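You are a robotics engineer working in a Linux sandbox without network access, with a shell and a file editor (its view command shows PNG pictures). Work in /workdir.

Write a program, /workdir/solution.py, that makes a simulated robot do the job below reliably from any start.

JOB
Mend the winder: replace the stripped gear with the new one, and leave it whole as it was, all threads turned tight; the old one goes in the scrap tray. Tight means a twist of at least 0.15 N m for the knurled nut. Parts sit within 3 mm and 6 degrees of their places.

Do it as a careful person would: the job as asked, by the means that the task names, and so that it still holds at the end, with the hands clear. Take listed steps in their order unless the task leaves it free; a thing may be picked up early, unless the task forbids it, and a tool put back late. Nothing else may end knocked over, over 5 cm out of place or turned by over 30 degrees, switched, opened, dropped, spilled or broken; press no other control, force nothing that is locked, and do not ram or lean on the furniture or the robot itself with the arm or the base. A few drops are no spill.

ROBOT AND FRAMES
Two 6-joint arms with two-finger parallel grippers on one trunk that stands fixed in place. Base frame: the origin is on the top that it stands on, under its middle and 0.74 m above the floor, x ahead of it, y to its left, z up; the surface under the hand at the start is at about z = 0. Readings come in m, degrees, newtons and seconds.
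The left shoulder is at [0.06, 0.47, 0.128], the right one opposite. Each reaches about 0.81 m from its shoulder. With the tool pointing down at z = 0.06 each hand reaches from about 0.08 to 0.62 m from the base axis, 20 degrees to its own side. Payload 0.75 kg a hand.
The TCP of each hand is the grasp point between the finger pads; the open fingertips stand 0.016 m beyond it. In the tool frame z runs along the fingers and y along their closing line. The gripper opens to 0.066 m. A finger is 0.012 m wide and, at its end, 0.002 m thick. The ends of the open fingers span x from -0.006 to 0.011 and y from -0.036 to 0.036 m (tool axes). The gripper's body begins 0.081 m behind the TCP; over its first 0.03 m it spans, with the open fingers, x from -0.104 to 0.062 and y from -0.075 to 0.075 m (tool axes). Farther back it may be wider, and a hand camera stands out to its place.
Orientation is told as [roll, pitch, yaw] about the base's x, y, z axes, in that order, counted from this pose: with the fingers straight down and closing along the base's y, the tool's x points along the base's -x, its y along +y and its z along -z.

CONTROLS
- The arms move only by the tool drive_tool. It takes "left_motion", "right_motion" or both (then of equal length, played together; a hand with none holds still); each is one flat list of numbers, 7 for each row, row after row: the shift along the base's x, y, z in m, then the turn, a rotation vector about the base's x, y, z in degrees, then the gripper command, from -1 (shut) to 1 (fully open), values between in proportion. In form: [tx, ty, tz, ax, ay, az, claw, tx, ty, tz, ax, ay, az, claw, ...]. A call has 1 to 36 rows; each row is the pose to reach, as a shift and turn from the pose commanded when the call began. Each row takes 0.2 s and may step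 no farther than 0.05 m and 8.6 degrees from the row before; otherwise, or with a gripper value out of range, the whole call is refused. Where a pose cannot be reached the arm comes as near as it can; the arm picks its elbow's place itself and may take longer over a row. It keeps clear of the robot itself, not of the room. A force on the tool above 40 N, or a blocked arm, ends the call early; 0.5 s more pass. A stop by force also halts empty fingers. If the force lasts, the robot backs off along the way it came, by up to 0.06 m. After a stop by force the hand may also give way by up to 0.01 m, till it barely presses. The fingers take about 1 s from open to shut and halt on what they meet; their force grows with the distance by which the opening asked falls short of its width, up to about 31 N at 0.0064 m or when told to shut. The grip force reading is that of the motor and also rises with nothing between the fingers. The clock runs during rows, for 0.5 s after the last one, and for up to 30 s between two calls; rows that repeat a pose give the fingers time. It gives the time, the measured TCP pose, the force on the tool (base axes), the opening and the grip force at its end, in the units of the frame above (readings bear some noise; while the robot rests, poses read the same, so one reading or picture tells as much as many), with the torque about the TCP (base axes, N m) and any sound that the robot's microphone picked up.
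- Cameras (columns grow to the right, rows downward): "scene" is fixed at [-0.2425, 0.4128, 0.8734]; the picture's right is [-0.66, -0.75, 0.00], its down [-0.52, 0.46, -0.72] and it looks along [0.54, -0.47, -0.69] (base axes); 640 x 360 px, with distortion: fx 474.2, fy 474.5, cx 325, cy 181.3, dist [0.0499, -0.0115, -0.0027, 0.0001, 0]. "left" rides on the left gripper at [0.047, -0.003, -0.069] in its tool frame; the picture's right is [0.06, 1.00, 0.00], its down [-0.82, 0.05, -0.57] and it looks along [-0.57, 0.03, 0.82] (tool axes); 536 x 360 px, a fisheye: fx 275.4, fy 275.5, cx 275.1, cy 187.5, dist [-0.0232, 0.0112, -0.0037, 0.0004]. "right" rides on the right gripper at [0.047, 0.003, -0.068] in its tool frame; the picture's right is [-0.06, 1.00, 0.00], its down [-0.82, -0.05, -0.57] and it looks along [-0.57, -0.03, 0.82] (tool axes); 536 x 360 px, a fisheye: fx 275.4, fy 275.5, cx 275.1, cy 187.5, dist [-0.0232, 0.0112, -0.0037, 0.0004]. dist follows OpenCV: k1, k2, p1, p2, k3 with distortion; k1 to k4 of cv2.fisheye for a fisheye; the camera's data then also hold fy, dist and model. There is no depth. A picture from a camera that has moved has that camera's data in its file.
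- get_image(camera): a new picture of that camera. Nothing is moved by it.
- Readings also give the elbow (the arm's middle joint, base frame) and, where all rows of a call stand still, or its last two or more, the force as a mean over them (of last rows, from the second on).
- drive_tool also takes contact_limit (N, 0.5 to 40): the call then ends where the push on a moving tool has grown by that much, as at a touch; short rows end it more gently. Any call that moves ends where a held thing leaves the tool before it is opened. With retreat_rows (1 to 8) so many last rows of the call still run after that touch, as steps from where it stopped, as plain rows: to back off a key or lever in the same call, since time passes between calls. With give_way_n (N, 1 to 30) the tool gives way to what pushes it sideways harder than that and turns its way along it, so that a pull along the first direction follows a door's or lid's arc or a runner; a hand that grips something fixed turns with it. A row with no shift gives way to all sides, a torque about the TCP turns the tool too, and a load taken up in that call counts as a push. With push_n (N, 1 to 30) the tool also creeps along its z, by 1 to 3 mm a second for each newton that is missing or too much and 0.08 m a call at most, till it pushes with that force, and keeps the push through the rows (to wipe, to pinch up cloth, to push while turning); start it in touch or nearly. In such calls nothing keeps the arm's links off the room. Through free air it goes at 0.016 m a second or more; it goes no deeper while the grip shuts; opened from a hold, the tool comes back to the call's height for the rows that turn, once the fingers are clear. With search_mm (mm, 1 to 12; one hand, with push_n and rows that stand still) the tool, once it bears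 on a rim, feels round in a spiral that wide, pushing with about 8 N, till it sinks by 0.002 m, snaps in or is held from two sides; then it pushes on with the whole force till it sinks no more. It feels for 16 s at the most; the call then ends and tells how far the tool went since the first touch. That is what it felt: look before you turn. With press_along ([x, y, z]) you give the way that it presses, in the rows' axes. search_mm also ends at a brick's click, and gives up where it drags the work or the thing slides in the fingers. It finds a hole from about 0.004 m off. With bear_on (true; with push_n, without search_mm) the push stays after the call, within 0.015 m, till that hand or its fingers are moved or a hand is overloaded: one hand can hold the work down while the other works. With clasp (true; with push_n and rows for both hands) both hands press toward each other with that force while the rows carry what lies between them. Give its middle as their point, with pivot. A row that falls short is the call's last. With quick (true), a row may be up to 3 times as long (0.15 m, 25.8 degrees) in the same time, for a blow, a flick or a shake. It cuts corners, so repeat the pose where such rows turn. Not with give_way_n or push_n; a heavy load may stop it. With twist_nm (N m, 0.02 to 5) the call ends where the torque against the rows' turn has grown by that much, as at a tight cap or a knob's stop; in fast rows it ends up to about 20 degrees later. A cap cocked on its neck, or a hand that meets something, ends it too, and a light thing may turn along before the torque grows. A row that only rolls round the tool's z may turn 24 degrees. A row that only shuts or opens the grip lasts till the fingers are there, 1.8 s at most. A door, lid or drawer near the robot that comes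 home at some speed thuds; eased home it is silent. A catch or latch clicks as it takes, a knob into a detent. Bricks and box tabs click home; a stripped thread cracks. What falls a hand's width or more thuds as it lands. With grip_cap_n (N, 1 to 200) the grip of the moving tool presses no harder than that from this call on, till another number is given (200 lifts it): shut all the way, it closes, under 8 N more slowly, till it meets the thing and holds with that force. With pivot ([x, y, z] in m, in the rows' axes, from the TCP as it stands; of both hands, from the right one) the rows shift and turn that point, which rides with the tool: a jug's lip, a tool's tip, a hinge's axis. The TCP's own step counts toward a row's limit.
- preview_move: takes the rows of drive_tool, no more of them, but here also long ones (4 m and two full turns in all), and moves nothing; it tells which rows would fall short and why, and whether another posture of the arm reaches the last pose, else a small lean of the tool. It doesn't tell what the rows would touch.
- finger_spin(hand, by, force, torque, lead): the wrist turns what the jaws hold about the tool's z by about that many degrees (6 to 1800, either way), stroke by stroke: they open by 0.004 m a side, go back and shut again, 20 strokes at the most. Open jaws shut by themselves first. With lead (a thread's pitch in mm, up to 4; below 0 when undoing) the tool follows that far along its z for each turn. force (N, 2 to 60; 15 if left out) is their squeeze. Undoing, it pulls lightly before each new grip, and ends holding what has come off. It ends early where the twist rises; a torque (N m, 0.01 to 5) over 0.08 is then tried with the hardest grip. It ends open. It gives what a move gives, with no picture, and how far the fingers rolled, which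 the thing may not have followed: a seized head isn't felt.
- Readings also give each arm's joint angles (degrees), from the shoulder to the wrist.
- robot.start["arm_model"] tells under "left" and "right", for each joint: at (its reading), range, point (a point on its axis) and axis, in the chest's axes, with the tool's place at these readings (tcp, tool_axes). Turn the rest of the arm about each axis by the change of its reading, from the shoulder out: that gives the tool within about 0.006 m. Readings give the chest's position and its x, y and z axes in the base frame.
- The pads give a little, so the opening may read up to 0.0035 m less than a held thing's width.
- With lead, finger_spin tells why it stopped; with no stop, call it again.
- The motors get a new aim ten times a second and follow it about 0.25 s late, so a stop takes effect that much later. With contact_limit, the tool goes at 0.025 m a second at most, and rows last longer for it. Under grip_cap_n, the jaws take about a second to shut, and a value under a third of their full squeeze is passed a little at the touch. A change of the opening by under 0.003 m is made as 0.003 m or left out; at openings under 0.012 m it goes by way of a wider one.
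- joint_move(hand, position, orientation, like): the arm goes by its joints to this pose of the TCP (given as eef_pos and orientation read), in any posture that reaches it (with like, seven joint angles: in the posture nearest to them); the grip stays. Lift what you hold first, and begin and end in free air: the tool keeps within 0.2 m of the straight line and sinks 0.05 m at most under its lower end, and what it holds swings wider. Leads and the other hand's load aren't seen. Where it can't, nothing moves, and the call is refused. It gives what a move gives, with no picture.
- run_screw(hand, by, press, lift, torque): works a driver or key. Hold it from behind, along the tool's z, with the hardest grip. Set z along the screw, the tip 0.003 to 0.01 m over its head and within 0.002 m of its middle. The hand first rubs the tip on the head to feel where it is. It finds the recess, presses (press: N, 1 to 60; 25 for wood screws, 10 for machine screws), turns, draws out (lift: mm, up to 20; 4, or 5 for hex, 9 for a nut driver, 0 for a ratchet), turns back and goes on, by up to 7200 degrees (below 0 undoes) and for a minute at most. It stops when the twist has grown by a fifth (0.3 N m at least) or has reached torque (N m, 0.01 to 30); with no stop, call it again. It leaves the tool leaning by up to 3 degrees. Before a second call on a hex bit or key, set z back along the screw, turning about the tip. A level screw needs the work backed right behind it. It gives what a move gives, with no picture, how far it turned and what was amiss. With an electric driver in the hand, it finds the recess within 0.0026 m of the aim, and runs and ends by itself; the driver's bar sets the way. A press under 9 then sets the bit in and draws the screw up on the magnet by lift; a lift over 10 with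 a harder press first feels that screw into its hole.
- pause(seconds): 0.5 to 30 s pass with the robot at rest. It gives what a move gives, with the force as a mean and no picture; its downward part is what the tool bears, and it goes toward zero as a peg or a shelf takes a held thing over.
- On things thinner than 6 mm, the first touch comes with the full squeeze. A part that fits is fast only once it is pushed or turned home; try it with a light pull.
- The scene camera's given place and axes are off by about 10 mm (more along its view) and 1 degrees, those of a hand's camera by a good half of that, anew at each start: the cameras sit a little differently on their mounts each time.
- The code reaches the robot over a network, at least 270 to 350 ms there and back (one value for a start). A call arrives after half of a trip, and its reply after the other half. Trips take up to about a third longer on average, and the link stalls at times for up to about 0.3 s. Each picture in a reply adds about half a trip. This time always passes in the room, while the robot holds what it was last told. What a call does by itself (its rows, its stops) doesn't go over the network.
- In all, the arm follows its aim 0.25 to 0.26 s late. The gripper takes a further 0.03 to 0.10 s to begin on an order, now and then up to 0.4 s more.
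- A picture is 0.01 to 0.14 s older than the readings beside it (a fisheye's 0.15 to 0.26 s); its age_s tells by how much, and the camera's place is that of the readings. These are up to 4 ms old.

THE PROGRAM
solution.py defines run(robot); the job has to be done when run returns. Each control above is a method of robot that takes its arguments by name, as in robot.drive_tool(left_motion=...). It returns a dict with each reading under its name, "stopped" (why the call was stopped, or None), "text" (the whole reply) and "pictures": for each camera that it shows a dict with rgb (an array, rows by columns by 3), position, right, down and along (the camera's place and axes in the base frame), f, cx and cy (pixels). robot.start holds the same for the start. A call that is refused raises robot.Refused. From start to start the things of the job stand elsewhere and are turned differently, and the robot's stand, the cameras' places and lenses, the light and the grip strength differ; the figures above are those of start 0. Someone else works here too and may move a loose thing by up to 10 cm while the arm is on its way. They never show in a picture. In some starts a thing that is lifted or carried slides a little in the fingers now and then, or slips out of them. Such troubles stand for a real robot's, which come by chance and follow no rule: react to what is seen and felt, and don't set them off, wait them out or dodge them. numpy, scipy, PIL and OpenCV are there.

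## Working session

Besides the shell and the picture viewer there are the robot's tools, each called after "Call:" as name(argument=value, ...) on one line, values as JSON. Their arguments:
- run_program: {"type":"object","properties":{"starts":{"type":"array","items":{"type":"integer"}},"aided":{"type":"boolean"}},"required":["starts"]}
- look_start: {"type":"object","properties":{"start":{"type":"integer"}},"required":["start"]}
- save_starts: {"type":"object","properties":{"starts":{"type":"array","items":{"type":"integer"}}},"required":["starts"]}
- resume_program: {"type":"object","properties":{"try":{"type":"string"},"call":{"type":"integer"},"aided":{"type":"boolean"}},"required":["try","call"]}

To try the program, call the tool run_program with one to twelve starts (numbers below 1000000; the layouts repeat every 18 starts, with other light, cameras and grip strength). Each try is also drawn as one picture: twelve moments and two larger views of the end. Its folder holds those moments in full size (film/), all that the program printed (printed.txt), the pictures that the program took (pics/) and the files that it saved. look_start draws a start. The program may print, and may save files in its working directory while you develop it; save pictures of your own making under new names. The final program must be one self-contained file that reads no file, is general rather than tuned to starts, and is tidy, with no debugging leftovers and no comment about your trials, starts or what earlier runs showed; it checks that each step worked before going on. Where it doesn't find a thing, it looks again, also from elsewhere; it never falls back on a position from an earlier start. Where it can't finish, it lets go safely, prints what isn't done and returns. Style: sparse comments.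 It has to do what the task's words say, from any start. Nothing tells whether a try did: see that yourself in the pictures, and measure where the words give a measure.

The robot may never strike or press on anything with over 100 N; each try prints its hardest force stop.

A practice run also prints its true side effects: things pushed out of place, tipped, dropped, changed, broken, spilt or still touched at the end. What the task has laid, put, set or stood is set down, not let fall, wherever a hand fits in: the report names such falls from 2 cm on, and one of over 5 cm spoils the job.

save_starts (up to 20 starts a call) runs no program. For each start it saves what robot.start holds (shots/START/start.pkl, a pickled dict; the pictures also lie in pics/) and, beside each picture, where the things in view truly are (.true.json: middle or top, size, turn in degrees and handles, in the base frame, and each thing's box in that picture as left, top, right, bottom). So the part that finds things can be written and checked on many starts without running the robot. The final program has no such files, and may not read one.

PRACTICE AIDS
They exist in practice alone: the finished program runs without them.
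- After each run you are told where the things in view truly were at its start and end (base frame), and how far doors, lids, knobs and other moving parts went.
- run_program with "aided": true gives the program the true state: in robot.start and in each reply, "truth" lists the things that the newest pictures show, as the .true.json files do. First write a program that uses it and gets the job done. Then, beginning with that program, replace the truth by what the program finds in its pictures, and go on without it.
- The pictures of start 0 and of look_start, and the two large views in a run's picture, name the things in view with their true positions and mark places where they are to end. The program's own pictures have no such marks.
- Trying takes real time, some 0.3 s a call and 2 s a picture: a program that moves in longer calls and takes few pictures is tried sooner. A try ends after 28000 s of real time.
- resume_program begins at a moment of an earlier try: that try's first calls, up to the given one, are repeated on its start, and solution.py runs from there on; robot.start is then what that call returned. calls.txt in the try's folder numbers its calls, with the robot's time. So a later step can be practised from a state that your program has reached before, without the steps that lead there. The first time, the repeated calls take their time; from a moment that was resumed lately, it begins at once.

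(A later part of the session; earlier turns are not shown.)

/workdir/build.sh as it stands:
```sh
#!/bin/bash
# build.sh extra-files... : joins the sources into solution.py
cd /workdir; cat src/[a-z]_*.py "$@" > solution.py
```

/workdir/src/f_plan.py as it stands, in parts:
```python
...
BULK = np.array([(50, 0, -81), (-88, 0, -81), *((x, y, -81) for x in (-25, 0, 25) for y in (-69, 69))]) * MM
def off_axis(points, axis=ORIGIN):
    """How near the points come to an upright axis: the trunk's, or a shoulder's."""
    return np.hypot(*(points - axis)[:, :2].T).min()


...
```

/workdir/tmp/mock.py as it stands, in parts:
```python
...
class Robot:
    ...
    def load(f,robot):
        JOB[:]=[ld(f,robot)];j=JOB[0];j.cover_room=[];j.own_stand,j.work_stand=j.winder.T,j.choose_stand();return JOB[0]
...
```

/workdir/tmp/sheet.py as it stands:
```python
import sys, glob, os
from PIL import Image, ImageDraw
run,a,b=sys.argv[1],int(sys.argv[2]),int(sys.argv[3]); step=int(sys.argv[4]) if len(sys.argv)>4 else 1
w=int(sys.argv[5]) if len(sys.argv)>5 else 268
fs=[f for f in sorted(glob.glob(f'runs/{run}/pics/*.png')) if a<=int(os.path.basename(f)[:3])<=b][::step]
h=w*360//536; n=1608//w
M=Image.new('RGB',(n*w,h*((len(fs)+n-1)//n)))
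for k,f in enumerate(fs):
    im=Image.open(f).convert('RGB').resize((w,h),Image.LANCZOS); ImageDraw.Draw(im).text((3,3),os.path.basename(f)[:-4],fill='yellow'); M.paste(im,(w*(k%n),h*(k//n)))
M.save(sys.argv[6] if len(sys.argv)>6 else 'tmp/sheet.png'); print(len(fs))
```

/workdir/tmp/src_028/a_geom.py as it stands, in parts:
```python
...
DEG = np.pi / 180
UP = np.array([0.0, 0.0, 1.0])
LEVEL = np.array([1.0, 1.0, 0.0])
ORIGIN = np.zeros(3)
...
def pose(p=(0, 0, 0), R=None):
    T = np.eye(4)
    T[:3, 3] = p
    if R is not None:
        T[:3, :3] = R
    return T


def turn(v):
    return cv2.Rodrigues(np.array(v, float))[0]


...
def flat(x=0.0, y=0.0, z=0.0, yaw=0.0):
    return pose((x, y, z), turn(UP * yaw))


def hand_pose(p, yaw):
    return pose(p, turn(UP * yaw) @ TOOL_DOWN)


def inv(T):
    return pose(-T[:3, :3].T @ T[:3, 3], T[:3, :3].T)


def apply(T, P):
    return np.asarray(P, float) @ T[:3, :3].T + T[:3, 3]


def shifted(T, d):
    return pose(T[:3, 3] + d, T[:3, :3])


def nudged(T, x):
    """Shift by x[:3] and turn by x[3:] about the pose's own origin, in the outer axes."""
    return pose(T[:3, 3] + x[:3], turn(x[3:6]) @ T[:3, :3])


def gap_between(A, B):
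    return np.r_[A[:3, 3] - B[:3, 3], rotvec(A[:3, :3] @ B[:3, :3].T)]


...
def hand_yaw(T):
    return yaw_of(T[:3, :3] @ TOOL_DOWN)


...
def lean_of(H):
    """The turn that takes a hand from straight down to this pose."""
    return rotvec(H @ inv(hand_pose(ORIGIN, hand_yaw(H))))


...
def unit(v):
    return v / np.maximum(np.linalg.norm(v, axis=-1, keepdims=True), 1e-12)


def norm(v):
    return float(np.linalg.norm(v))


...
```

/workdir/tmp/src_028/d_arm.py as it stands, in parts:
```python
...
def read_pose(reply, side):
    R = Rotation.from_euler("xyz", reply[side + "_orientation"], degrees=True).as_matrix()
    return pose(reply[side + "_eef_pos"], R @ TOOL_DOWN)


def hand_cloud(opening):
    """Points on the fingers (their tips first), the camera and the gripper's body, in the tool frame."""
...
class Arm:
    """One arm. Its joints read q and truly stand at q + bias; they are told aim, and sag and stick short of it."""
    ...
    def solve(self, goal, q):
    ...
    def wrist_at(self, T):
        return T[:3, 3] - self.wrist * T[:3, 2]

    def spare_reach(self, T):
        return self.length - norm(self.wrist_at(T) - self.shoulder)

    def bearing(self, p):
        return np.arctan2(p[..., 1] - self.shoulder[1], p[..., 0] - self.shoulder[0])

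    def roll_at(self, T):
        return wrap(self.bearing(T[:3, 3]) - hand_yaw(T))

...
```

View /workdir/tmp/s1.png

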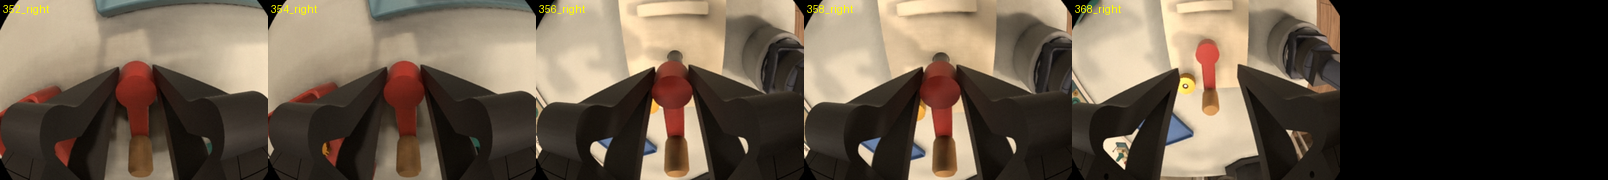

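View /workdir/runs/031_start2011/film.png

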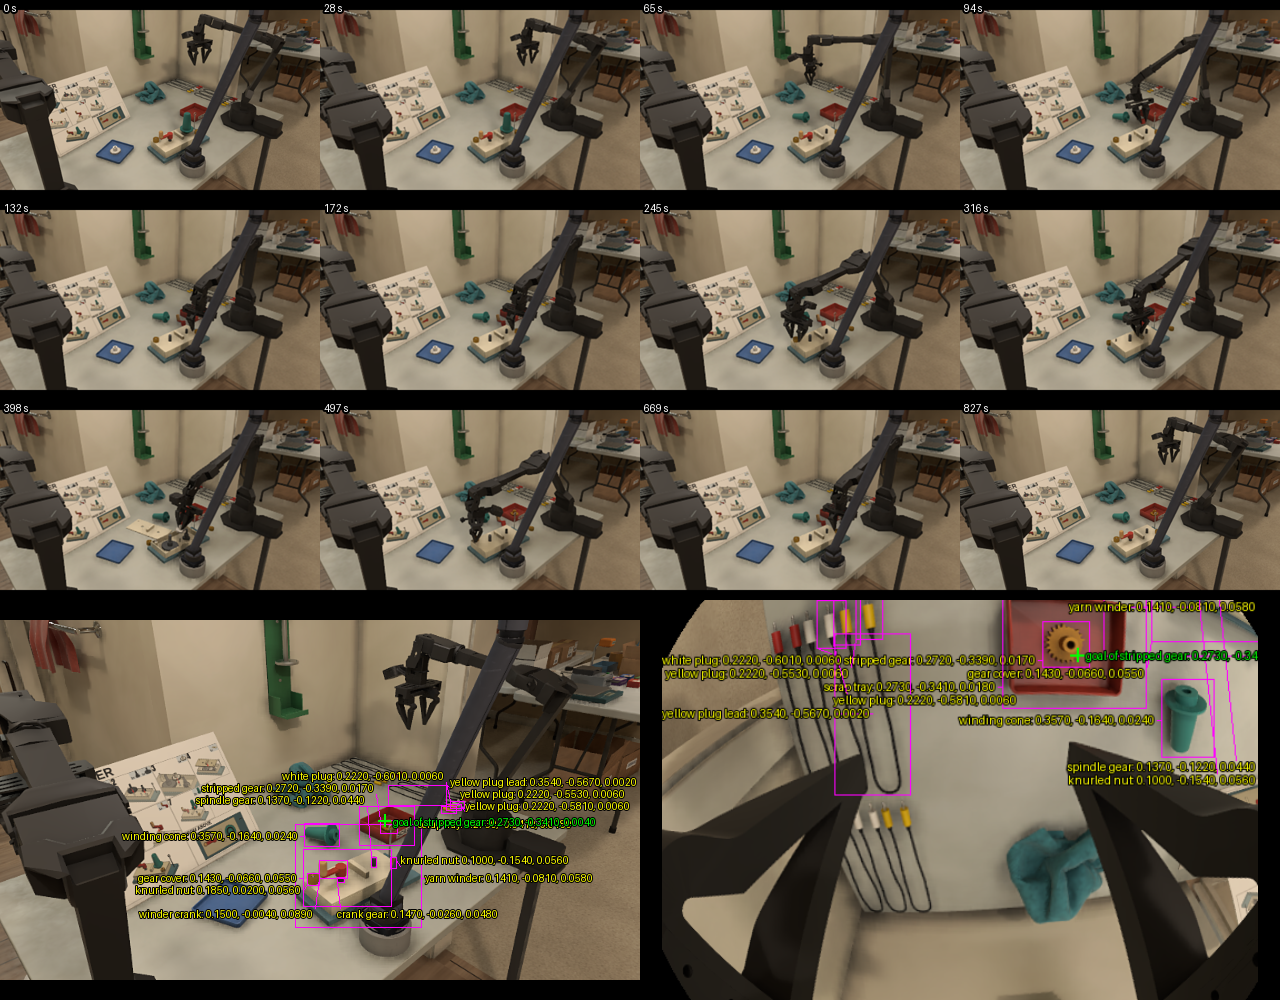

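```bash
cd /workdir && python - <<'E'
import glob,os,json,numpy as np
for run in ('031_start2013','031_start2014'):
    calls=[l.split() for l in open(f'/workdir/runs/{run}/calls.txt')]
    print(run,''.join((f' {c[0]}:' if int(c[0])%20==0 else '')+c[-1][0] for c in calls))
E
python tmp/sheet.py 031_start2013 1 230 2 160 tmp/s1.png; grep -rn "out of reach" runs/*/dev.txt | cut -c1-420 | head -12
```

```text
031_start2013 ddgdgdgdgddgddgdgdg 20:dgdgdgddddgdgdgddgdg 40:dgdddddgddgdgddddddd 60:dgddgdggdgddgddgdgdg 80:dgdgdgdgddgdddddgdgd 100:ggddgdgdgddgdgdgdgdd 120:gdgdgddddgddgdgdgdgd 140:gddddgdgdgdgdgdgdgdd 160:dddgdddgdgdgdgdgdgdg 180:dddgdddgddddgddgdddg 200:dgdgdgdgdgdddgddgddd 220:dgddgddgdgddgdgdgdgd 240:dddgdgddgddgdddgddgd 260:dgdddgfddgdgdgdgddgd 280:gdgdgddddgdgddgddgdd 300:gddgddgdddgfddgddgdd 320:dddgdddddgdddddgdgdg 340:dgdgdgddddddddgdgdgd 360:dgdgdgdgdddddddddgd
031_start2014 ddgdgdgdgddgddgdgdg 20:dgdgdgddddgdgdgdgdgd 40:gdddddgdgdgdddddddgd 60:dgdgdgdgddgdgddgddgd 80:gdgddgdgdgddddgddgdg 100:gdgdgddgdgdgdgdgdgdg 120:ddgdddddgddgdgdgdgdg 140:dddddgdgdgdgdgdgdgdd 160:dddgdddgdgdgdgdgdgdg 180:ddgdddgddddgddgdddgd 200:gdgdgdgdgdddgddgdddd 220:gddgddgdgdgdgdgdgddd 240:ddgdgdddgdddgddddgdd 260:gddgdddgfddgdgdgdgfd 280:dgddgdgddgdfddgdgddd 300:ddgdgdgdgdgdgdgdgddd 320:ddgdgddgddgddgddgddg 340:ddgfddgdgdgddgdgdgdg 360:ddddddddddgdgdgddgdg 380:dgdgddddddddgd
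36
runs/014_start18/dev.txt:386: 193   420        !! drive_tool {} ["right hand out of reach, approached as far as the arm can: row 12 (row 12: the arm would meet the robot's body; short by 0.003 m and 0.0 degrees)", 'stops so far: 3, the hardest at 49 N', 'stopped in row 12 (right hand): the force on the tool passed its limit at 40 N (the readings are from after the stop); the commanded pose is now the measured one'] s
runs/016_start27/dev.txt:313:  60   145      !! drive_tool {} ["right hand out of reach, approached as far as the arm can: row 12 (row 12: the arm would meet the robot's body; short by 0.032 m and 7.0 degrees)"] 
runs/016_start27/dev.txt:321:  64   152      !! drive_tool {} ["right hand out of reach, approached as far as the arm can: row 10 (row 10: the arm would meet the robot's body; short by 0.004 m and 1.0 degrees)"] 
runs/016_start27/dev.txt:329:  68   161      !! drive_tool {} ["right hand out of reach, approached as far as the arm can: row 11 (row 11: the arm would meet the robot's body; short by 0.004 m and 0.0 degrees)"] 
runs/016_start27/dev.txt:346:  73   168      !! drive_tool {} ["right hand out of reach, approached as far as the arm can: row 3 (row 3: the arm would meet the robot's body; short by 0.014 m and 7.0 degrees)"] 
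runs/016_start27/dev.txt:350:  74   170    !! drive_tool {} ["right hand out of reach, approached as far as the arm can: row 6 (row 6: the arm would meet the robot's body; short by 0.01 m and 4.0 degrees)"] 
runs/016_start27/dev.txt:352:  76   172    !! drive_tool {} ["right hand out of reach, approached as far as the arm can: row 1 (row 1: the arm would meet the robot's body; short by 0.012 m and 7.0 degrees)"] 
runs/016_start27/dev.txt:354:  77   175      !! drive_tool {} ["right hand out of reach, approached as far as the arm can: row 12 (row 12: the arm would meet the robot's body; short by 0.011 m and 8.0 degrees)", 'heard: pop'] 
runs/016_start27/dev.txt:366:  79   178      !! drive_tool {} ["right hand out of reach, approached as far as the arm can: row 1 (row 1: the arm would meet the robot's body; short by 0.008 m and 8.0 degrees)"] 
runs/016_start27/dev.txt:370:  80   179    !! drive_tool {} ["right hand out of reach, approached as far as the arm can: row 3 (row 3: the arm would meet the robot's body; short by 0.002 m and 3.0 degrees)"] 
runs/016_start27/dev.txt:372:  82   181    !! drive_tool {} ["right hand out of reach, approached as far as the arm can: row 1 (row 1: the arm would meet the robot's body; short by 0.003 m and 7.0 degrees)"] 
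runs/016_start27/dev.txt:374:  83   182      !! drive_tool {} ["right hand out of reach, approached as far as the arm can: row 1 (row 1: the arm would meet the robot's body; short by 0.028 m and 7.0 degrees)"] 
```

View /workdir/runs/031_start2013/film.png

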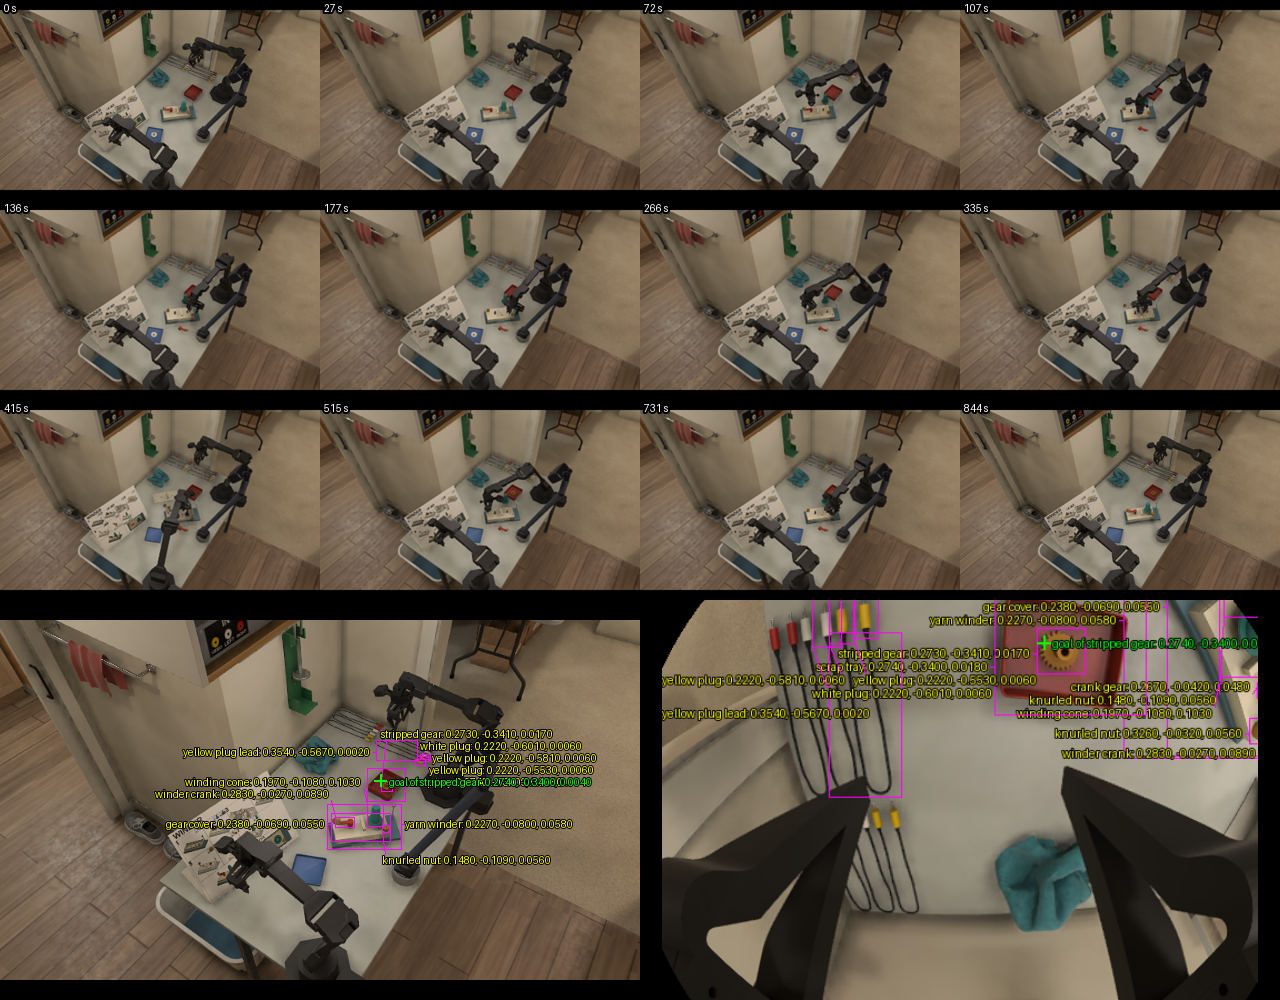

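```bash
cd /workdir && cat src/dev.py | sed -n 1,169p | cut -c1-210; cat mk.sh; cat > solution.py <<'E'
import numpy as np
def run(robot):
    s = robot.start
    print(list(s))
    print(s.get("text"))
    for d in ([0,0,0.025],[0,0,-0.01],[-0.02,-0.02,0.0],[-0.02,-0.02,0.025]):
        print(d, robot.preview_move(right_motion=[*d,0,0,0,0.7])["text"][:400])
E
```

```text
# ---------------------------------------------------------------- DEV ONLY
import pickle, os, time, sys, traceback, functools
np.set_printoptions(linewidth=200, suppress=True, precision=1)
U = np.array([MM] * 3 + [DEG] * 3)
DEV = dict(out=None, depth=0, robot=None, draw=True)
def say(*a):
    r = DEV['robot']
    if DEV['out']: print('%4d %5.0f ' % (r.n, r.clock) + '  ' * DEV['depth'], *a, file=DEV['out'], flush=True)
class Spy:
    def __init__(s, robot):
        s.r = robot; s.start = robot.start; s.Refused = robot.Refused; s.n = 0; s.log = []; s.clock = robot.start.get('clock', 0)
        s.truth = robot.start.get('truth'); s.winder = None; s.moves = []
    def __getattr__(s, name):
        f = getattr(s.r, name)
        def call(**k):
            try: r = f(**k)
            except s.Refused as e:
                say('REFUSED', name, e); raise
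            s.n += 1
            s.truth = r.get('truth', s.truth); s.clock = r.get('clock', s.clock)
            s.log.append((s.n, name, k, {a: b for a, b in r.items() if a != 'pictures'}))
            extra = [l for l in r['text'].split('\n') if not l.startswith(('left_', 'right_', 'chest', 'clock', 'taken', 'left joints', 'right joints', 'stops so far'))]
            if extra or r.get('stopped'): say('!!', name, {a: b for a, b in k.items() if 'motion' not in a}, extra, r.get('stopped') or '')
            return r
        return call
def draw_sight(view, edges, name):
    sc = 2
    im = cv2.resize(view.rgb.clip(0, 255).astype(np.uint8)[..., ::-1], None, fx=sc, fy=sc, interpolation=cv2.INTER_CUBIC).copy()
    cs, _ = cv2.findContours(cv2.resize(view.free, None, fx=sc, fy=sc), cv2.RETR_LIST, cv2.CHAIN_APPROX_SIMPLE); cv2.drawContours(im, cs, -1, (160, 80, 0))
    for e in edges:
        for p, a, o in zip(e.uv, e.aim, e.found):
            cv2.circle(im, tuple(np.round((p + .5) * sc - .5).astype(int)), 1, (255, 0, 255) if not o else (0, 255, 0) if norm(a - p) < 1 else (0, 0, 255), -1)
    cv2.imwrite(name, im, [cv2.IMWRITE_JPEG_QUALITY, 88])
class Keep(pickle.Pickler):
    def reducer_override(s, o):
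        if isinstance(o, (View, Edges)): return (int, ())
        return NotImplemented
    def persistent_id(s, o): return 'robot' if isinstance(o, Spy) else None
def register():
    import types
    m = sys.modules.setdefault('sol', types.ModuleType('sol'))
    for n, c in list(globals().items()):
        if isinstance(c, type) and c.__module__ in ('<run_path>', '__main__', 'sol', 'solution'):
            c.__module__ = 'sol'; setattr(m, n, c)
def save(obj, name):
    register()
    with open(name, 'wb') as f: Keep(f).dump(obj)
def load(name, robot):
    class Un(pickle.Unpickler):
        def persistent_load(s, p): return robot
        def find_class(s, m, n): return globals()[n] if m == 'sol' else super().find_class(m, n)
    with open(name, 'rb') as f: return Un(f).load()
TRUE = {'winder': 'yarn winder', 'cone': 'winding cone', 'crank': 'winder crank', 'cone nut': 'knurled nut', 'crank nut': 'knurled nut', 'cover': 'gear cover',
        'old gear': 'stripped gear', 'new gear': 'new gear', 'scrap tray': 'scrap tray', 'spares tray': 'blue spares tray'}
def vs_truth(w, part, truth=None):
    r = DEV['robot']; truth = truth or r.truth
    if not truth or part.T is None or w.winder.T is None: return ''
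    for t in truth:
        if t['name'] == 'yarn winder' and r: r.winder = t
    tw = r.winder if r else next((t for t in truth if t['name'] == 'yarn winder'), None)
    c = apply(w.where(part), (part.cloud.min(0) + part.cloud.max(0)) / 2)
    ts = [t for t in truth if t['name'] == TRUE[part.name] and 'yaw' in t]
    if not ts or not tw: return '(no truth)'
    t = min(ts, key=lambda t: norm(np.array(t['centre']) - c))
    W = flat(*tw['centre'][:2], 0, tw['yaw'] * DEG)
    if part is w.winder: return 'abs err %s yaw %.1f true %s %.0f' % ((c - t['centre'])[:2] / MM, wrap(yaw_of(part.T) - t['yaw'] * DEG) / DEG, np.array(t['centre'][:2]) / MM, t['yaw'])
    a, b = apply(inv(w.winder.T), c), apply(inv(W), t['centre'])
    per = part.period or (2 * np.pi / 22 if 'gear' in part.name else 2 * np.pi)
    return 'true %s yaw %.0f tilt %s | err %s yaw %.1f tilt %.1f' % (b / MM, wrap((t['yaw'] - tw['yaw']) * DEG) / DEG, t['tilt'], (a - b) / MM,
        wrap(yaw_of(w.where(part)) - yaw_of(w.winder.T) - (t['yaw'] - tw['yaw']) * DEG, per) / DEG, tilt_of(w.where(part)) / DEG)
def brief(v):
    if isinstance(v, Part): return v.name
    if isinstance(v, Arm): return v.side
    if isinstance(v, np.ndarray): return '%s/%.0f' % (v[:3, 3] / MM, yaw_of(v) / DEG if v[2, 2] > 0 else hand_yaw(v) / DEG) if v.shape == (4, 4) else ''
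    if isinstance(v, (set, list, tuple)): return '[' + ','.join(map(brief, v)) + ']'
    if isinstance(v, float): return '%.4g' % v
    if isinstance(v, (str, int, bool, np.bool_)) or v is None: return str(v)
    return ''
def state(a):
    return 'hand %s lean %.1f j7 %.0f Fz %.1f gap %.1f' % (brief(a.hand), 180 - tilt_of(a.hand) / DEG, a.q[5] / DEG, a.borne, a.gap / MM)
def trace(cls, name, after=None, enter=True):
    f = getattr(cls, name)
    @functools.wraps(f)
    def g(self, *a, **k):
        head = name + ' ' + ' '.join(filter(None, map(brief, a)))
        if enter: say(head)
        DEV['depth'] += 1
        try: r = f(self, *a, **k)
        except Trouble as e:
            say('RAISED in', name, e); raise
        finally: DEV['depth'] -= 1
        if after: say(('' if enter else head), '->', brief(r), after(self, r, *a, **k))
        return r
    setattr(cls, name, g)
FITS = []
def after_look(w, r, arm, view, *parts, **k):
    fits, FITS[:] = list(FITS), []
    if not fits: return ''
    if DEV['draw']: draw_sight(view, [e for e, _, ok in fits if ok] or [fits[0][0]], 's%04d.jpg' % DEV['robot'].n)
    text = ' / '.join(' '.join('%s %.2f' % (p.name, s) for p, s in shares.items() if p in parts or p is w.winder or p.parent is arm or s < .5) for _, shares, ok in fits if ok or shares is fits[0][1])
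    text += ' (%d)' % len(fits) * (len(fits) > 2)
    return text + ''.join('\n' + ' ' * 22 + p.name + ': ' + vs_truth(w, p) for p in (parts or [w.winder]) if vs_truth(w, p))
def after_picture(w, r, arm):
    save(w, 'c%04d.pkl' % DEV['robot'].n); return state(arm)
def watch_fits():
    init, fit = Edges.__init__, World.fit
    def e_init(s, *a): init(s, *a); DEV['edges'] = s
    def w_fit(w, *a):
        shares, adopt = fit(w, *a)
        if sys._getframe(1).f_code.co_name == 'trial': return shares, adopt
        entry = [DEV['edges'], shares, False]; FITS.append(entry)
        def mark(): entry[2] = True; adopt()
        return shares, mark
    Edges.__init__, World.fit = e_init, w_fit
    f = globals()['tooth_phase']
    def tp(view, cam, T, *a):
        r = f(view, cam, T, *a); say('teeth %.3f' % r[1], (inv(T) @ r[0])[:2, 3] / MM, '%.1f' % (yaw_of(inv(T) @ r[0]) / DEG)); return r
    globals()['tooth_phase'] = tp
    trace(World, 'look', after_look, False)
    trace(World, 'search', lambda w, r, arm, view, part, *a, **k: vs_truth(w, part))
    trace(World, 'trial', lambda w, r, arm, view, part: vs_truth(w, part).split('|')[-1], False)
    trace(Search, 'evidence', lambda s, r, *a: '%.0f %.2f' % r, False)
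def watch():
    for n in 'take slide park discard put_on press_home undo tighten find free_hands give_up survey withdraw'.split(): trace(Job, n)
    watch_fits()
    trace(World, 'picture', after_picture, False)
    trace(Job, 'travel', lambda w, r, arm, *a, **k: state(arm), False)
    trace(Job, 'lower', lambda w, r, arm, *a, **k: state(arm), False)
    trace(Job, 'set_round', lambda w, r, arm, nut: 'out %d' % nut.strokes_out, False)
    trace(Planner, 'choose_spot', lambda w, r, *a, **k: '' if r[1] is None else 'tilt %.0f' % (tilt_of(r[1]) / DEG), False)
    trace(Planner, 'choose_grip', lambda w, r, part, goal: 'lean %.0f' % (norm(lean_of(r[2])) / DEG), False)
    trace(Arm, 'align', lambda a, r, goal, point, *x, **k: 'miss %s' % ((apply(goal, point) - apply(a.hand, point)) / MM), False)
    trace(Arm, 'jaws', lambda a, r, *x: state(a), False)
    trace(Arm, 'spin', lambda a, r, *x: state(a), False)
    learn = Arm.learn
    def a_learn(a, start, path):
        DEV['robot'].moves.append((DEV['robot'].n, a.side, start, np.array(path), a.q, a.unsure.copy())); learn(a, start, path)
    Arm.learn = a_learn
plain_run, plain_steps, plain_carry = run, Job.steps, Job.carry_out
FIRST, LAST, RESUME, SCENE = 0, 99, None, None
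def dev_steps(job):
    steps = SCENE(job, plain_steps(job)) if SCENE else plain_steps(job)
    job.names = {id(step): (k, name) for k, (name, step) in enumerate(steps)}
    return steps[FIRST:LAST + 1]
def dev_carry(job, step):
    k, name = job.names.get(id(step), (99, '?')); say('=====', k, name); save(job, 'step%02d.pkl' % k)
    try: plain_carry(job, step)
    except Trouble: raise
    except Exception: say(traceback.format_exc()); raise
def start_number(robot):
    import glob
    for f in glob.glob('/workdir/shots/*/start.pkl'):
        s = pickle.load(open(f, 'rb'))
        if np.allclose(s['pictures']['scene']['position'], robot.start['pictures']['scene']['position'], atol=1e-4): return int(f.split('/')[-2])
def run(robot):
    global Job
    robot = DEV['robot'] = Spy(robot); DEV['out'] = open('dev.txt', 'w'); watch(); Job.steps, Job.carry_out = dev_steps, dev_carry
    real, t0 = Job, time.process_time(); register()
    try:
        if RESUME:
            job = load(RESUME, robot)
            Job = lambda robot: job
        plain_run(robot)
    except Exception:
        say(traceback.format_exc()); print(traceback.format_exc()[-400:])
    finally:
        Job = real; say('END cpu %.0f' % (time.process_time() - t0)); save(robot.log, 'log.pkl'); save(robot.moves, 'moves.pkl')
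#!/bin/bash
# mk.sh 'python line' : dev build
cd /workdir; echo "$1" > tmp/cfg.py; ./build.sh src/dev.py tmp/cfg.py; python -m py_compile solution.py && echo built
```

Call:
resume_program(try="031_start2011", call=324, aided=true)

```text
start 2011: the program ran to its end; ended at 783 s after 4 calls; force stops 0; side effects: none; picture: runs/032_start2011/film.png
truly, at the start (base frame, m): yarn winder middle [0.141, -0.078, 0.058], turned -96.0 degrees; crank gear middle [0.147, -0.023, 0.048], turned -96.0 degrees; new gear middle [0.296, 0.159, 0.017], turned -68.0 degrees; gear cover middle [0.142, -0.063, 0.055], turned -96.0 degrees; knurled nut middle [0.184, 0.024, 0.056], turned -96.0 degrees; knurled nut middle [0.1, -0.151, 0.056], turned -96.0 degrees; winder crank middle [0.149, -0.001, 0.089], turned -96.0 degrees; winding cone middle [0.137, -0.118, 0.103], turned -96.0 degrees; scrap tray inside top [0.272, -0.341, 0.004], turned -91.0 degrees; scrap tray middle [0.272, -0.341, 0.018], turned -91.0 degrees; yellow plug middle [0.222, -0.553, 0.006], turned -130.0 degrees; yellow plug middle [0.222, -0.581, 0.006], turned 109.0 degrees; yellow plug lead middle [0.354, -0.567, 0.002]; white plug middle [0.222, -0.601, 0.006], turned 129.0 degrees; winder leaflet middle [0.554, 0.156, 0.133], turned -80.0 degrees; white plug lead middle [0.354, -0.615, 0.002]
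truly, at the end (base frame, m): yarn winder middle [0.141, -0.081, 0.058], turned -96.0 degrees; crank gear middle [0.147, -0.026, 0.048], turned -97.0 degrees; spindle gear middle [0.137, -0.122, 0.044], turned -96.0 degrees; new gear middle [0.141, -0.084, 0.031], turned -30.0 degrees; gear cover middle [0.143, -0.066, 0.055], turned -96.0 degrees; knurled nut middle [0.185, 0.02, 0.056], turned 100.0 degrees; knurled nut middle [0.1, -0.154, 0.056], turned -147.0 degrees; winder crank middle [0.15, -0.004, 0.089], turned -96.0 degrees; winding cone middle [0.357, -0.164, 0.024], turned -72.0 degrees; stripped gear middle [0.272, -0.339, 0.017], turned -149.0 degrees; scrap tray inside top [0.273, -0.341, 0.004], turned -90.0 degrees; scrap tray middle [0.273, -0.341, 0.018], turned -90.0 degrees; teal t-shirt middle [0.619, -0.313, 0.03], its own corners (two of the hem, then the upper outer ends) [[0.627, -0.351, 0.004], [0.572, -0.338, 0.001], [0.615, -0.25, 0.001], [0.685, -0.375, 0.001]], the middle of its top edge [0.661, -0.315, 0.003], 20% lying open; blue spares tray middle [0.296, 0.159, 0.007], turned -68.0 degrees; winder leaflet middle [0.554, 0.156, 0.133], turned -80.0 degrees; yellow plug lead middle [0.354, -0.567, 0.002]
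['stopped', 'text', 'clock', 'left_eef_pos', 'left_orientation', 'left_wrist_force', 'left_ft_torque', 'left_finger_gap', 'left_grasp_force', 'left_joint angles', 'left_elbow', 'right_eef_pos', 'right_orientation', 'right_wrist_force', 'right_ft_torque', 'right_finger_gap', 'right_grasp_force', 'right_joint angles', 'right_elbow', 'right hand out of reach, approached as far as the arm can', "right joints allow a turn about the tool's z of", 'chest position', 'chest axes', 'truth', 'pictures', 'arm_model']
clock: 781.3
left_eef_pos: [0.306, 0.4389, 0.2827]
left_orientation: [-2.7, -1.5, -0.1]
left_wrist_force: [-0.4, 0.7, -0.1]
left_ft_torque: [0.04, 0.0, -0.01]
left_finger_gap: 0.066
left_grasp_force: 0.0
left_joint angles: [5.2, -21.3, 0.0, 101.2, 2.6, 98.4, 5.4]
left_elbow: [0.007, 0.475, 0.4293]
right_eef_pos: [0.3806, -0.1616, 0.0907]
right_orientation: [-1.7, 43.9, 15.9]
right_wrist_force: [-4.9, -3.4, 0.5]
right_ft_torque: [0.02, -0.02, 0.03]
right_finger_gap: 0.0577
right_grasp_force: 0.0
right_joint angles: [37.9, 52.6, 0.0, 42.9, 16.6, 125.6, 25.9]
right_elbow: [0.2768, -0.3011, 0.2631]
right hand out of reach, approached as far as the arm can: row 15 (row 15: joint 5 at its end (1 is at the shoulder); short by 0.008 m and 1.0 degrees)
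right joints allow a turn about the tool's z of: [140.0, -200.0]
chest position: [-0.0004, -0.0001, 0.128]
chest axes: [[1.0, 0.0, 0.0], [0.0, 1.0, 0.0], [0.0, 0.0, 1.0]]
[0, 0, 0.025] right hand would fall short: row 1 (row 1: joint 5 at its end (1 is at the shoulder); short by 0.018 m and 0.0 degrees; no clear posture reaches the last pose from here; it does with the tool turned by [11.0, -8.0, -7.0] degrees about the base axes)
[0, 0, -0.01] every row is in reach
[-0.02, -0.02, 0.0] every row is in reach
[-0.02, -0.02, 0.025] every row is in reach
```

```bash
cd /workdir && python - <<'E'
import glob,os,json,numpy as np,pickle
run='031_start2013'
calls=[l.split() for l in open(f'/workdir/runs/{run}/calls.txt')]
pics=sorted(f for f in glob.glob(f'/workdir/runs/{run}/pics/*.json') if not os.path.basename(f).startswith('000'))
g=[c for c in calls if c[-1]=='get_image']
for c,p in list(zip(g,pics)):
    if int(c[0])>310 or int(c[0])<64:
        j=json.load(open(p)); print(c[:2],os.path.basename(p),np.round(j['position'],3),np.round(j['along'],2))
s=pickle.load(open(glob.glob('/workdir/shots/*/start.pkl')[0],'rb'))
print(s['arm_model']['right']['range'])
E
python tmp/sheet.py 031_start2013 358 400 1 268 tmp/s1.png; sed -n 312,340p runs/031_start2013/calls.txt | tr '\n' ';'
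```

```text
['3', '5.0'] 003_right.json [ 0.135 -0.117  0.367] [ 0.57 -0.04 -0.82]
['5', '11.6'] 007_right.json [ 0.312 -0.27   0.37 ] [ 0.55  0.02 -0.83]
['7', '15.0'] 009_right.json [ 0.15  -0.356  0.369] [ 0.54  0.04 -0.84]
['9', '21.1'] 012_right.json [ 0.286 -0.239  0.363] [-0.4   0.48 -0.78]
['12', '30.8'] 016_left.json [0.134 0.117 0.366] [ 0.57  0.03 -0.82]
['15', '43.1'] 020_right.json [ 0.167 -0.138  0.251] [ 0.41  0.38 -0.83]
['17', '47.7'] 023_right.json [ 0.197 -0.135  0.252] [ 0.41  0.4  -0.82]
['19', '51.3'] 025_right.json [ 0.197 -0.138  0.192] [ 0.41  0.4  -0.82]
['21', '53.6'] 028_right.json [ 0.196 -0.138  0.192] [ 0.41  0.39 -0.82]
['23', '56.2'] 030_right.json [ 0.196 -0.139  0.213] [ 0.41  0.4  -0.82]
['25', '60.8'] 033_right.json [ 0.239 -0.22   0.153] [ 0.51 -0.01 -0.86]
['30', '68.4'] 039_right.json [ 0.242 -0.215  0.19 ] [ 0.5   0.   -0.87]
['32', '72.3'] 042_right.json [ 0.272 -0.074  0.216] [ 0.4   0.41 -0.82]
['34', '76.2'] 044_right.json [ 0.27  -0.076  0.151] [ 0.41  0.4  -0.82]
['37', '80.0'] 048_right.json [ 0.27  -0.075  0.151] [ 0.4   0.41 -0.82]
['39', '82.5'] 050_right.json [ 0.27  -0.075  0.173] [ 0.4   0.41 -0.82]
['41', '89.9'] 053_right.json [0.197 0.033 0.111] [-0.31 -0.05 -0.95]
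['47', '99.6'] 060_right.json [0.196 0.034 0.15 ] [-0.32 -0.05 -0.95]
['50', '111.2'] 064_right.json [ 0.236 -0.042  0.166] [ 0.34 -0.43 -0.84]
['52', '114.3'] 067_right.json [ 0.235 -0.044  0.139] [ 0.35 -0.42 -0.84]
['61', '130.9'] 078_right.json [ 0.2   -0.038  0.17 ] [ 0.34 -0.43 -0.83]
['314', '734.5'] 360_right.json [ 0.106 -0.093  0.167] [ 0.5  -0.22 -0.84]
['317', '743.8'] 363_right.json [0.197 0.036 0.147] [-0.3  -0.06 -0.95]
['323', '753.2'] 369_right.json [0.191 0.032 0.139] [-0.29 -0.07 -0.95]
['329', '762.2'] 375_right.json [0.192 0.03  0.138] [-0.29 -0.06 -0.96]
['335', '771.3'] 382_right.json [0.193 0.03  0.14 ] [-0.28 -0.07 -0.96]
['337', '775.2'] 384_right.json [0.195 0.032 0.096] [-0.29 -0.06 -0.95]
['339', '777.8'] 386_right.json [0.194 0.032 0.097] [-0.29 -0.06 -0.95]
['341', '780.6'] 388_right.json [0.194 0.033 0.111] [-0.29 -0.06 -0.95]
['343', '787.8'] 390_right.json [ 0.232 -0.076  0.173] [ 0.4   0.38 -0.83]
['345', '790.2'] 392_right.json [ 0.232 -0.074  0.167] [ 0.4   0.38 -0.83]
['354', '804.7'] 401_right.json [ 0.234 -0.075  0.217] [ 0.4   0.4  -0.82]
['356', '808.0'] 403_right.json [ 0.247 -0.254  0.195] [ 0.4   0.43 -0.81]
['358', '811.9'] 406_right.json [ 0.244 -0.26   0.134] [ 0.4   0.46 -0.79]
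['361', '815.7'] 409_right.json [ 0.245 -0.259  0.133] [ 0.4   0.47 -0.79]
['363', '818.0'] 411_right.json [ 0.245 -0.258  0.149] [ 0.4   0.47 -0.79]
['365', '821.7'] 413_right.json [ 0.185 -0.156  0.219] [ 0.13  0.57 -0.81]
['367', '824.4'] 415_right.json [ 0.184 -0.155  0.207] [ 0.14  0.56 -0.82]
['377', '840.3'] 425_right.json [ 0.183 -0.152  0.248] [ 0.14  0.6  -0.78]
[[-175.0, 175.0], [-104.0, 70.0], [0.0, 0.0], [2.0, 178.0], [-175.0, 175.0], [-105.0, 126.0], [-175.0, 175.0]]
10
312 732.6 s drive_tool;313 734.2 s drive_tool;314 734.5 s get_image;315 740.7 s drive_tool;316 743.5 s drive_tool;317 743.8 s get_image;318 746.9 s drive_tool;319 748.1 s drive_tool;320 749.1 s drive_tool;321 751.0 s drive_tool;322 752.9 s drive_tool;323 753.2 s get_image;324 755.9 s drive_tool;325 757.2 s drive_tool;326 758.2 s drive_tool;327 760.0 s drive_tool;328 761.9 s drive_tool;329 762.2 s get_image;330 765.0 s drive_tool;331 766.2 s drive_tool;332 767.3 s drive_tool;333 769.1 s drive_tool;334 771.0 s drive_tool;335 771.3 s get_image;336 774.8 s drive_tool;337 775.2 s get_image;338 777.5 s drive_tool;339 777.8 s get_image;340 780.3 s drive_tool;
```

View /workdir/tmp/s1.png

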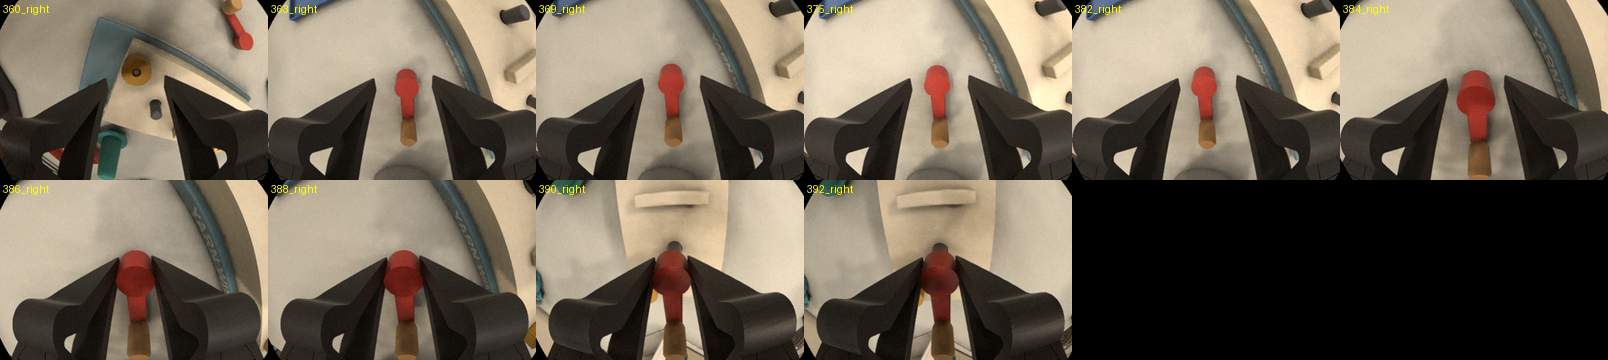

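```bash
cd /workdir && ./build.sh && python - <<'E'
import glob,os,json,numpy as np,pickle,sys
sys.path.insert(0,'.')
import solution as S
np.set_printoptions(precision=3,suppress=True)
class R: pass
r=R(); r.start=pickle.load(open('shots/15/start.pkl','rb')) if os.path.exists('shots/15/start.pkl') else None
arm=S.Arm(r,'right')
print(arm.shoulder,arm.length,arm.wrist)
def hand(f):
    j=json.load(open(f)); u,_,vt=np.linalg.svd(np.array([j['right'],j['down'],j['along']]).T)
    return S.pose(j['position'],u@vt)
j=json.load(open('runs/031_start2013/pics/000_right.json')); print(list(j))
for n in ('053','060','363','384'):
    H=hand(f'runs/031_start2013/pics/{n}_right.json')@S.inv(arm.mount)
    print(n,H[:3,3],'lean',S.lean_of(H)/S.DEG,'yaw %.0f'%(S.hand_yaw(H)/S.DEG),'bulk %.3f cloud %.3f wrist'%(S.off_axis(S.apply(H,S.BULK)),S.off_axis(S.apply(H,S.hand_cloud(0.04)))),arm.wrist_at(H),'spare %.3f'%arm.spare_reach(H))
    q=arm.solve(H,np.array([arm.bearing(arm.wrist_at(H)),0.3,1.5,0,1.3,arm.roll_at(H)])); print('   q',q/S.DEG)
    P=S.apply(H,S.hand_cloud(0.04)); k=np.hypot(*P[:,:2].T).argmin(); print('   nearest',S.hand_cloud(0.04)[k],P[k])
E
grep -n "trunk\|off_axis" src/*.py | cut -c1-200
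```

```text
[ 0.06  -0.47   0.128] 0.6059808289857422 0.19982765073933095
['position', 'right', 'down', 'along', 'f', 'cx', 'cy', 'fy', 'dist', 'model', 'age_s']
053 [0.173 0.03  0.033] lean [  5.29  -15.867   0.   ] yaw -163 bulk 0.070 cloud 0.055 wrist [0.118 0.012 0.224] spare 0.111
   q [  83.16    32.751   81.736  -17.647   59.41  -105.518]
   nearest [-0.1   -0.02  -0.081] [0.053 0.014 0.082]
060 [0.172 0.031 0.071] lean [  5.349 -15.837   0.   ] yaw -164 bulk 0.069 cloud 0.054 wrist [0.117 0.013 0.262] spare 0.101
   q [  83.268   30.099   78.466  -16.703   65.039 -107.027]
   nearest [-0.1   -0.02  -0.081] [0.052 0.016 0.12 ]
363 [0.174 0.032 0.068] lean [  4.988 -16.641   0.   ] yaw -163 bulk 0.071 cloud 0.056 wrist [0.117 0.015 0.259] spare 0.100
   q [  83.305   30.741   78.112  -17.631   65.123 -107.394]
   nearest [-0.1   -0.02  -0.081] [0.054 0.016 0.115]
384 [0.173 0.029 0.017] lean [  4.713 -17.245  -0.   ] yaw -163 bulk 0.068 cloud 0.054 wrist [0.113 0.013 0.207] spare 0.114
   q [  83.715   34.181   82.689  -19.739   57.933 -103.181]
   nearest [-0.1   -0.02  -0.081] [0.052 0.014 0.064]
src/e_world.py:36:        """Where a fallen part is worth seeking: off the trunk's foot and the clutter."""
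src/f_plan.py:12:def off_axis(points, axis=ORIGIN):
src/f_plan.py:13:    """How near the points come to an upright axis: the trunk's, or a shoulder's."""
src/f_plan.py:62:                    + 8 * max(0, 45 * MM - off_axis(apply(H, BULK)), 120 * MM - off_axis(apply(H, BULK[2:]), arm.shoulder))
src/f_plan.py:134:        by_trunk = np.maximum(0.24 - np.linalg.norm(spots, axis=1), 0)
src/f_plan.py:135:        cramped = by_trunk + np.maximum(np.linalg.norm(spots - arm.shoulder * LEVEL, axis=1) - 0.42, 0)
src/f_plan.py:144:                    + 0.3 * np.maximum(np.abs(roll) - 130 * DEG, 0) + by_trunk + 3 * (extra > 0) * cramped)
src/f_plan.py:155:                gaps = [off_axis(apply(H, points)) for H in way]
```

```bash
cd /workdir && cat > tmp/probe.py <<'E'


def run(robot):
    np.set_printoptions(precision=3, suppress=True)
    arm = Arm(robot, "right")
    H0 = read_pose(robot.start, "right")

    def ask(H):
        out = H[:3, 3] * LEVEL
        via = [hand_pose((0.25, -0.2, 0.2), hand_yaw(H) / 2), shifted(H, unit(out) * 0.1 + UP * 0.02), H]
        rows = [v for T in via for d in [gap_between(T, H0)] for v in (*d[:3], *d[3:] / DEG, 0.2)]
        return robot.preview_move(right_motion=[round(float(v), 4) for v in rows])["text"]

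    H = nudged(hand_pose((0.173, 0.029, 0.014), -163 * DEG), np.r_[ORIGIN, 4.7 * DEG, -17.2 * DEG, 0])
    for dx in (0.006, 0.003, 0, -0.003, -0.006):
        print("2013 pose", dx, ask(shifted(H, [dx, 0, 0]))[:150])
    for bearing in (0, -45):
        for yaw in (-170, -135, 90, 0):
            for lean in (0, 17, 35):
                for z in (0.005, 0.03, 0.07):
                    def at(r):
                        return flat(yaw=bearing * DEG) @ pose((r, 0, z), turn([0, -lean * DEG, 0])) @ hand_pose(ORIGIN, yaw * DEG)
                    lo, hi, why = 0.06, 0.28, ""
                    for _ in range(6):
                        text = ask(at((lo + hi) / 2))
                        if "every row" in text:
                            hi = (lo + hi) / 2
                        else:
                            lo, why = (lo + hi) / 2, text
                    P = apply(at(hi), BULK); k = np.hypot(*P[:, :2].T).argmin()
                    print(bearing, yaw, lean, z, "r %.3f bulk %.3f z %.3f cloud %.3f wrist %.3f" % (hi, off_axis(P), P[k, 2], off_axis(apply(at(hi), hand_cloud(0.04))), norm(arm.wrist_at(at(hi))[:2])), why[35:90])
E
./build.sh tmp/probe.py; python -m py_compile solution.py
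```

```text
(no output)
```

Call:
run_program(starts=[2013], aided=true)

```text
start 2013: the program ran to its end; ended at 150 s after 437 calls; force stops 0; side effects: none; picture: runs/033_start2013/film.png
truly, at the start (base frame, m): yarn winder middle [0.261, -0.077, 0.058], turned -138.0 degrees; crank gear middle [0.302, -0.04, 0.048], turned -138.0 degrees; new gear middle [0.305, 0.186, 0.017], turned -67.0 degrees; gear cover middle [0.272, -0.067, 0.055], turned -138.0 degrees; knurled nut middle [0.361, -0.031, 0.056], turned -138.0 degrees; knurled nut middle [0.182, -0.104, 0.056], turned -138.0 degrees; winder crank middle [0.319, -0.025, 0.089], turned -138.0 degrees; winding cone middle [0.231, -0.104, 0.103], turned -138.0 degrees; scrap tray inside top [0.273, -0.34, 0.004], turned -94.0 degrees; scrap tray middle [0.273, -0.34, 0.018], turned -94.0 degrees; winder leaflet middle [0.561, 0.268, 0.133], turned -101.0 degrees; yellow plug middle [0.222, -0.553, 0.006], turned -130.0 degrees; blue spares tray middle [0.305, 0.186, 0.007], turned -67.0 degrees; yellow plug lead middle [0.354, -0.567, 0.002]; yellow plug middle [0.222, -0.581, 0.006], turned 109.0 degrees; white plug middle [0.222, -0.601, 0.006], turned 129.0 degrees
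truly, at the end (base frame, m): yarn winder middle [0.261, -0.077, 0.058], turned -138.0 degrees; crank gear middle [0.302, -0.04, 0.048], turned -138.0 degrees; new gear middle [0.305, 0.186, 0.017], turned -67.0 degrees; gear cover middle [0.272, -0.067, 0.055], turned -138.0 degrees; knurled nut middle [0.361, -0.031, 0.056], turned -138.0 degrees; knurled nut middle [0.182, -0.104, 0.056], turned -138.0 degrees; winder crank middle [0.319, -0.025, 0.089], turned -138.0 degrees; winding cone middle [0.231, -0.104, 0.103], turned -138.0 degrees; scrap tray inside top [0.273, -0.34, 0.004], turned -94.0 degrees; scrap tray middle [0.273, -0.34, 0.018], turned -94.0 degrees; winder leaflet middle [0.561, 0.268, 0.133], turned -101.0 degrees; yellow plug middle [0.222, -0.553, 0.006], turned -130.0 degrees; blue spares tray middle [0.305, 0.186, 0.007], turned -67.0 degrees; yellow plug lead middle [0.354, -0.567, 0.002]; yellow plug middle [0.222, -0.581, 0.006], turned 109.0 degrees; white plug middle [0.222, -0.601, 0.006], turned 129.0 degrees
st 0.035 (row 3: the arm would meet the robot's body; short by 0
-45 -135 35 0.03 r 0.132 bulk 0.044 z 0.058 cloud 0.009 wrist 0.018 (row 3: the arm would meet the robot's body; short by 0
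-45 -135 35 0.07 r 0.115 bulk 0.034 z 0.098 cloud 0.008 wrist 0.000 (row 3: the arm would meet the robot's body; short by 0
-45 90 0 0.005 r 0.108 bulk 0.039 z 0.086 cloud 0.048 wrist 0.108 (row 3: the arm would meet the robot's body; short by 0
-45 90 0 0.03 r 0.101 bulk 0.032 z 0.111 cloud 0.041 wrist 0.101 (row 3: the arm would meet the robot's body; short by 0
-45 90 0 0.07 r 0.081 bulk 0.012 z 0.151 cloud 0.021 wrist 0.081 (row 3: the arm would meet the robot's body; short by 0
-45 90 17 0.005 r 0.132 bulk 0.043 z 0.062 cloud 0.051 wrist 0.074 (row 3: the arm would meet the robot's body; short by 0
-45 90 17 0.03 r 0.129 bulk 0.039 z 0.087 cloud 0.048 wrist 0.070 (row 3: the arm would meet the robot's body; short by 0
-45 90 17 0.07 r 0.108 bulk 0.018 z 0.127 cloud 0.027 wrist 0.050 (row 3: the arm would meet the robot's body; short by 0
-45 90 35 0.005 r 0.170 bulk 0.067 z 0.032 cloud 0.062 wrist 0.055 (row 3: the arm would meet the robot's body; short by 0
-45 90 35 0.03 r 0.149 bulk 0.046 z 0.057 cloud 0.054 wrist 0.035 (row 3: the arm would meet the robot's body; short by 0
-45 90 35 0.07 r 0.139 bulk 0.036 z 0.097 cloud 0.044 wrist 0.024 (row 3: the arm would meet the robot's body; short by 0
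-45 0 0 0.005 r 0.094 bulk 0.044 z 0.086 cloud 0.034 wrist 0.094 (row 3: the arm would meet the robot's body; short by 0
-45 0 0 0.03 r 0.077 bulk 0.027 z 0.111 cloud 0.022 wrist 0.077 (row 3: the arm would meet the robot's body; short by 0
-45 0 0 0.07 r 0.067 bulk 0.017 z 0.151 cloud 0.018 wrist 0.067 (row 3: the arm would meet the robot's body; short by 0
-45 0 17 0.005 r 0.118 bulk 0.047 z 0.068 cloud 0.042 wrist 0.060 (row 3: the arm would meet the robot's body; short by 0
-45 0 17 0.03 r 0.115 bulk 0.044 z 0.093 cloud 0.039 wrist 0.057 (row 3: the arm would meet the robot's body; short by 0
-45 0 17 0.07 r 0.094 bulk 0.023 z 0.133 cloud 0.024 wrist 0.036 (row 3: the arm would meet the robot's body; short by 0
-45 0 35 0.005 r 0.153 bulk 0.065 z 0.043 cloud 0.051 wrist 0.038 (row 3: the arm would meet the robot's body; short by 0
-45 0 35 0.03 r 0.139 bulk 0.052 z 0.068 cloud 0.048 wrist 0.024 (row 3: the arm would meet the robot's body; short by 0
-45 0 35 0.07 r 0.125 bulk 0.038 z 0.108 cloud 0.036 wrist 0.011 (row 3: the arm would meet the robot's body; short by 0
```

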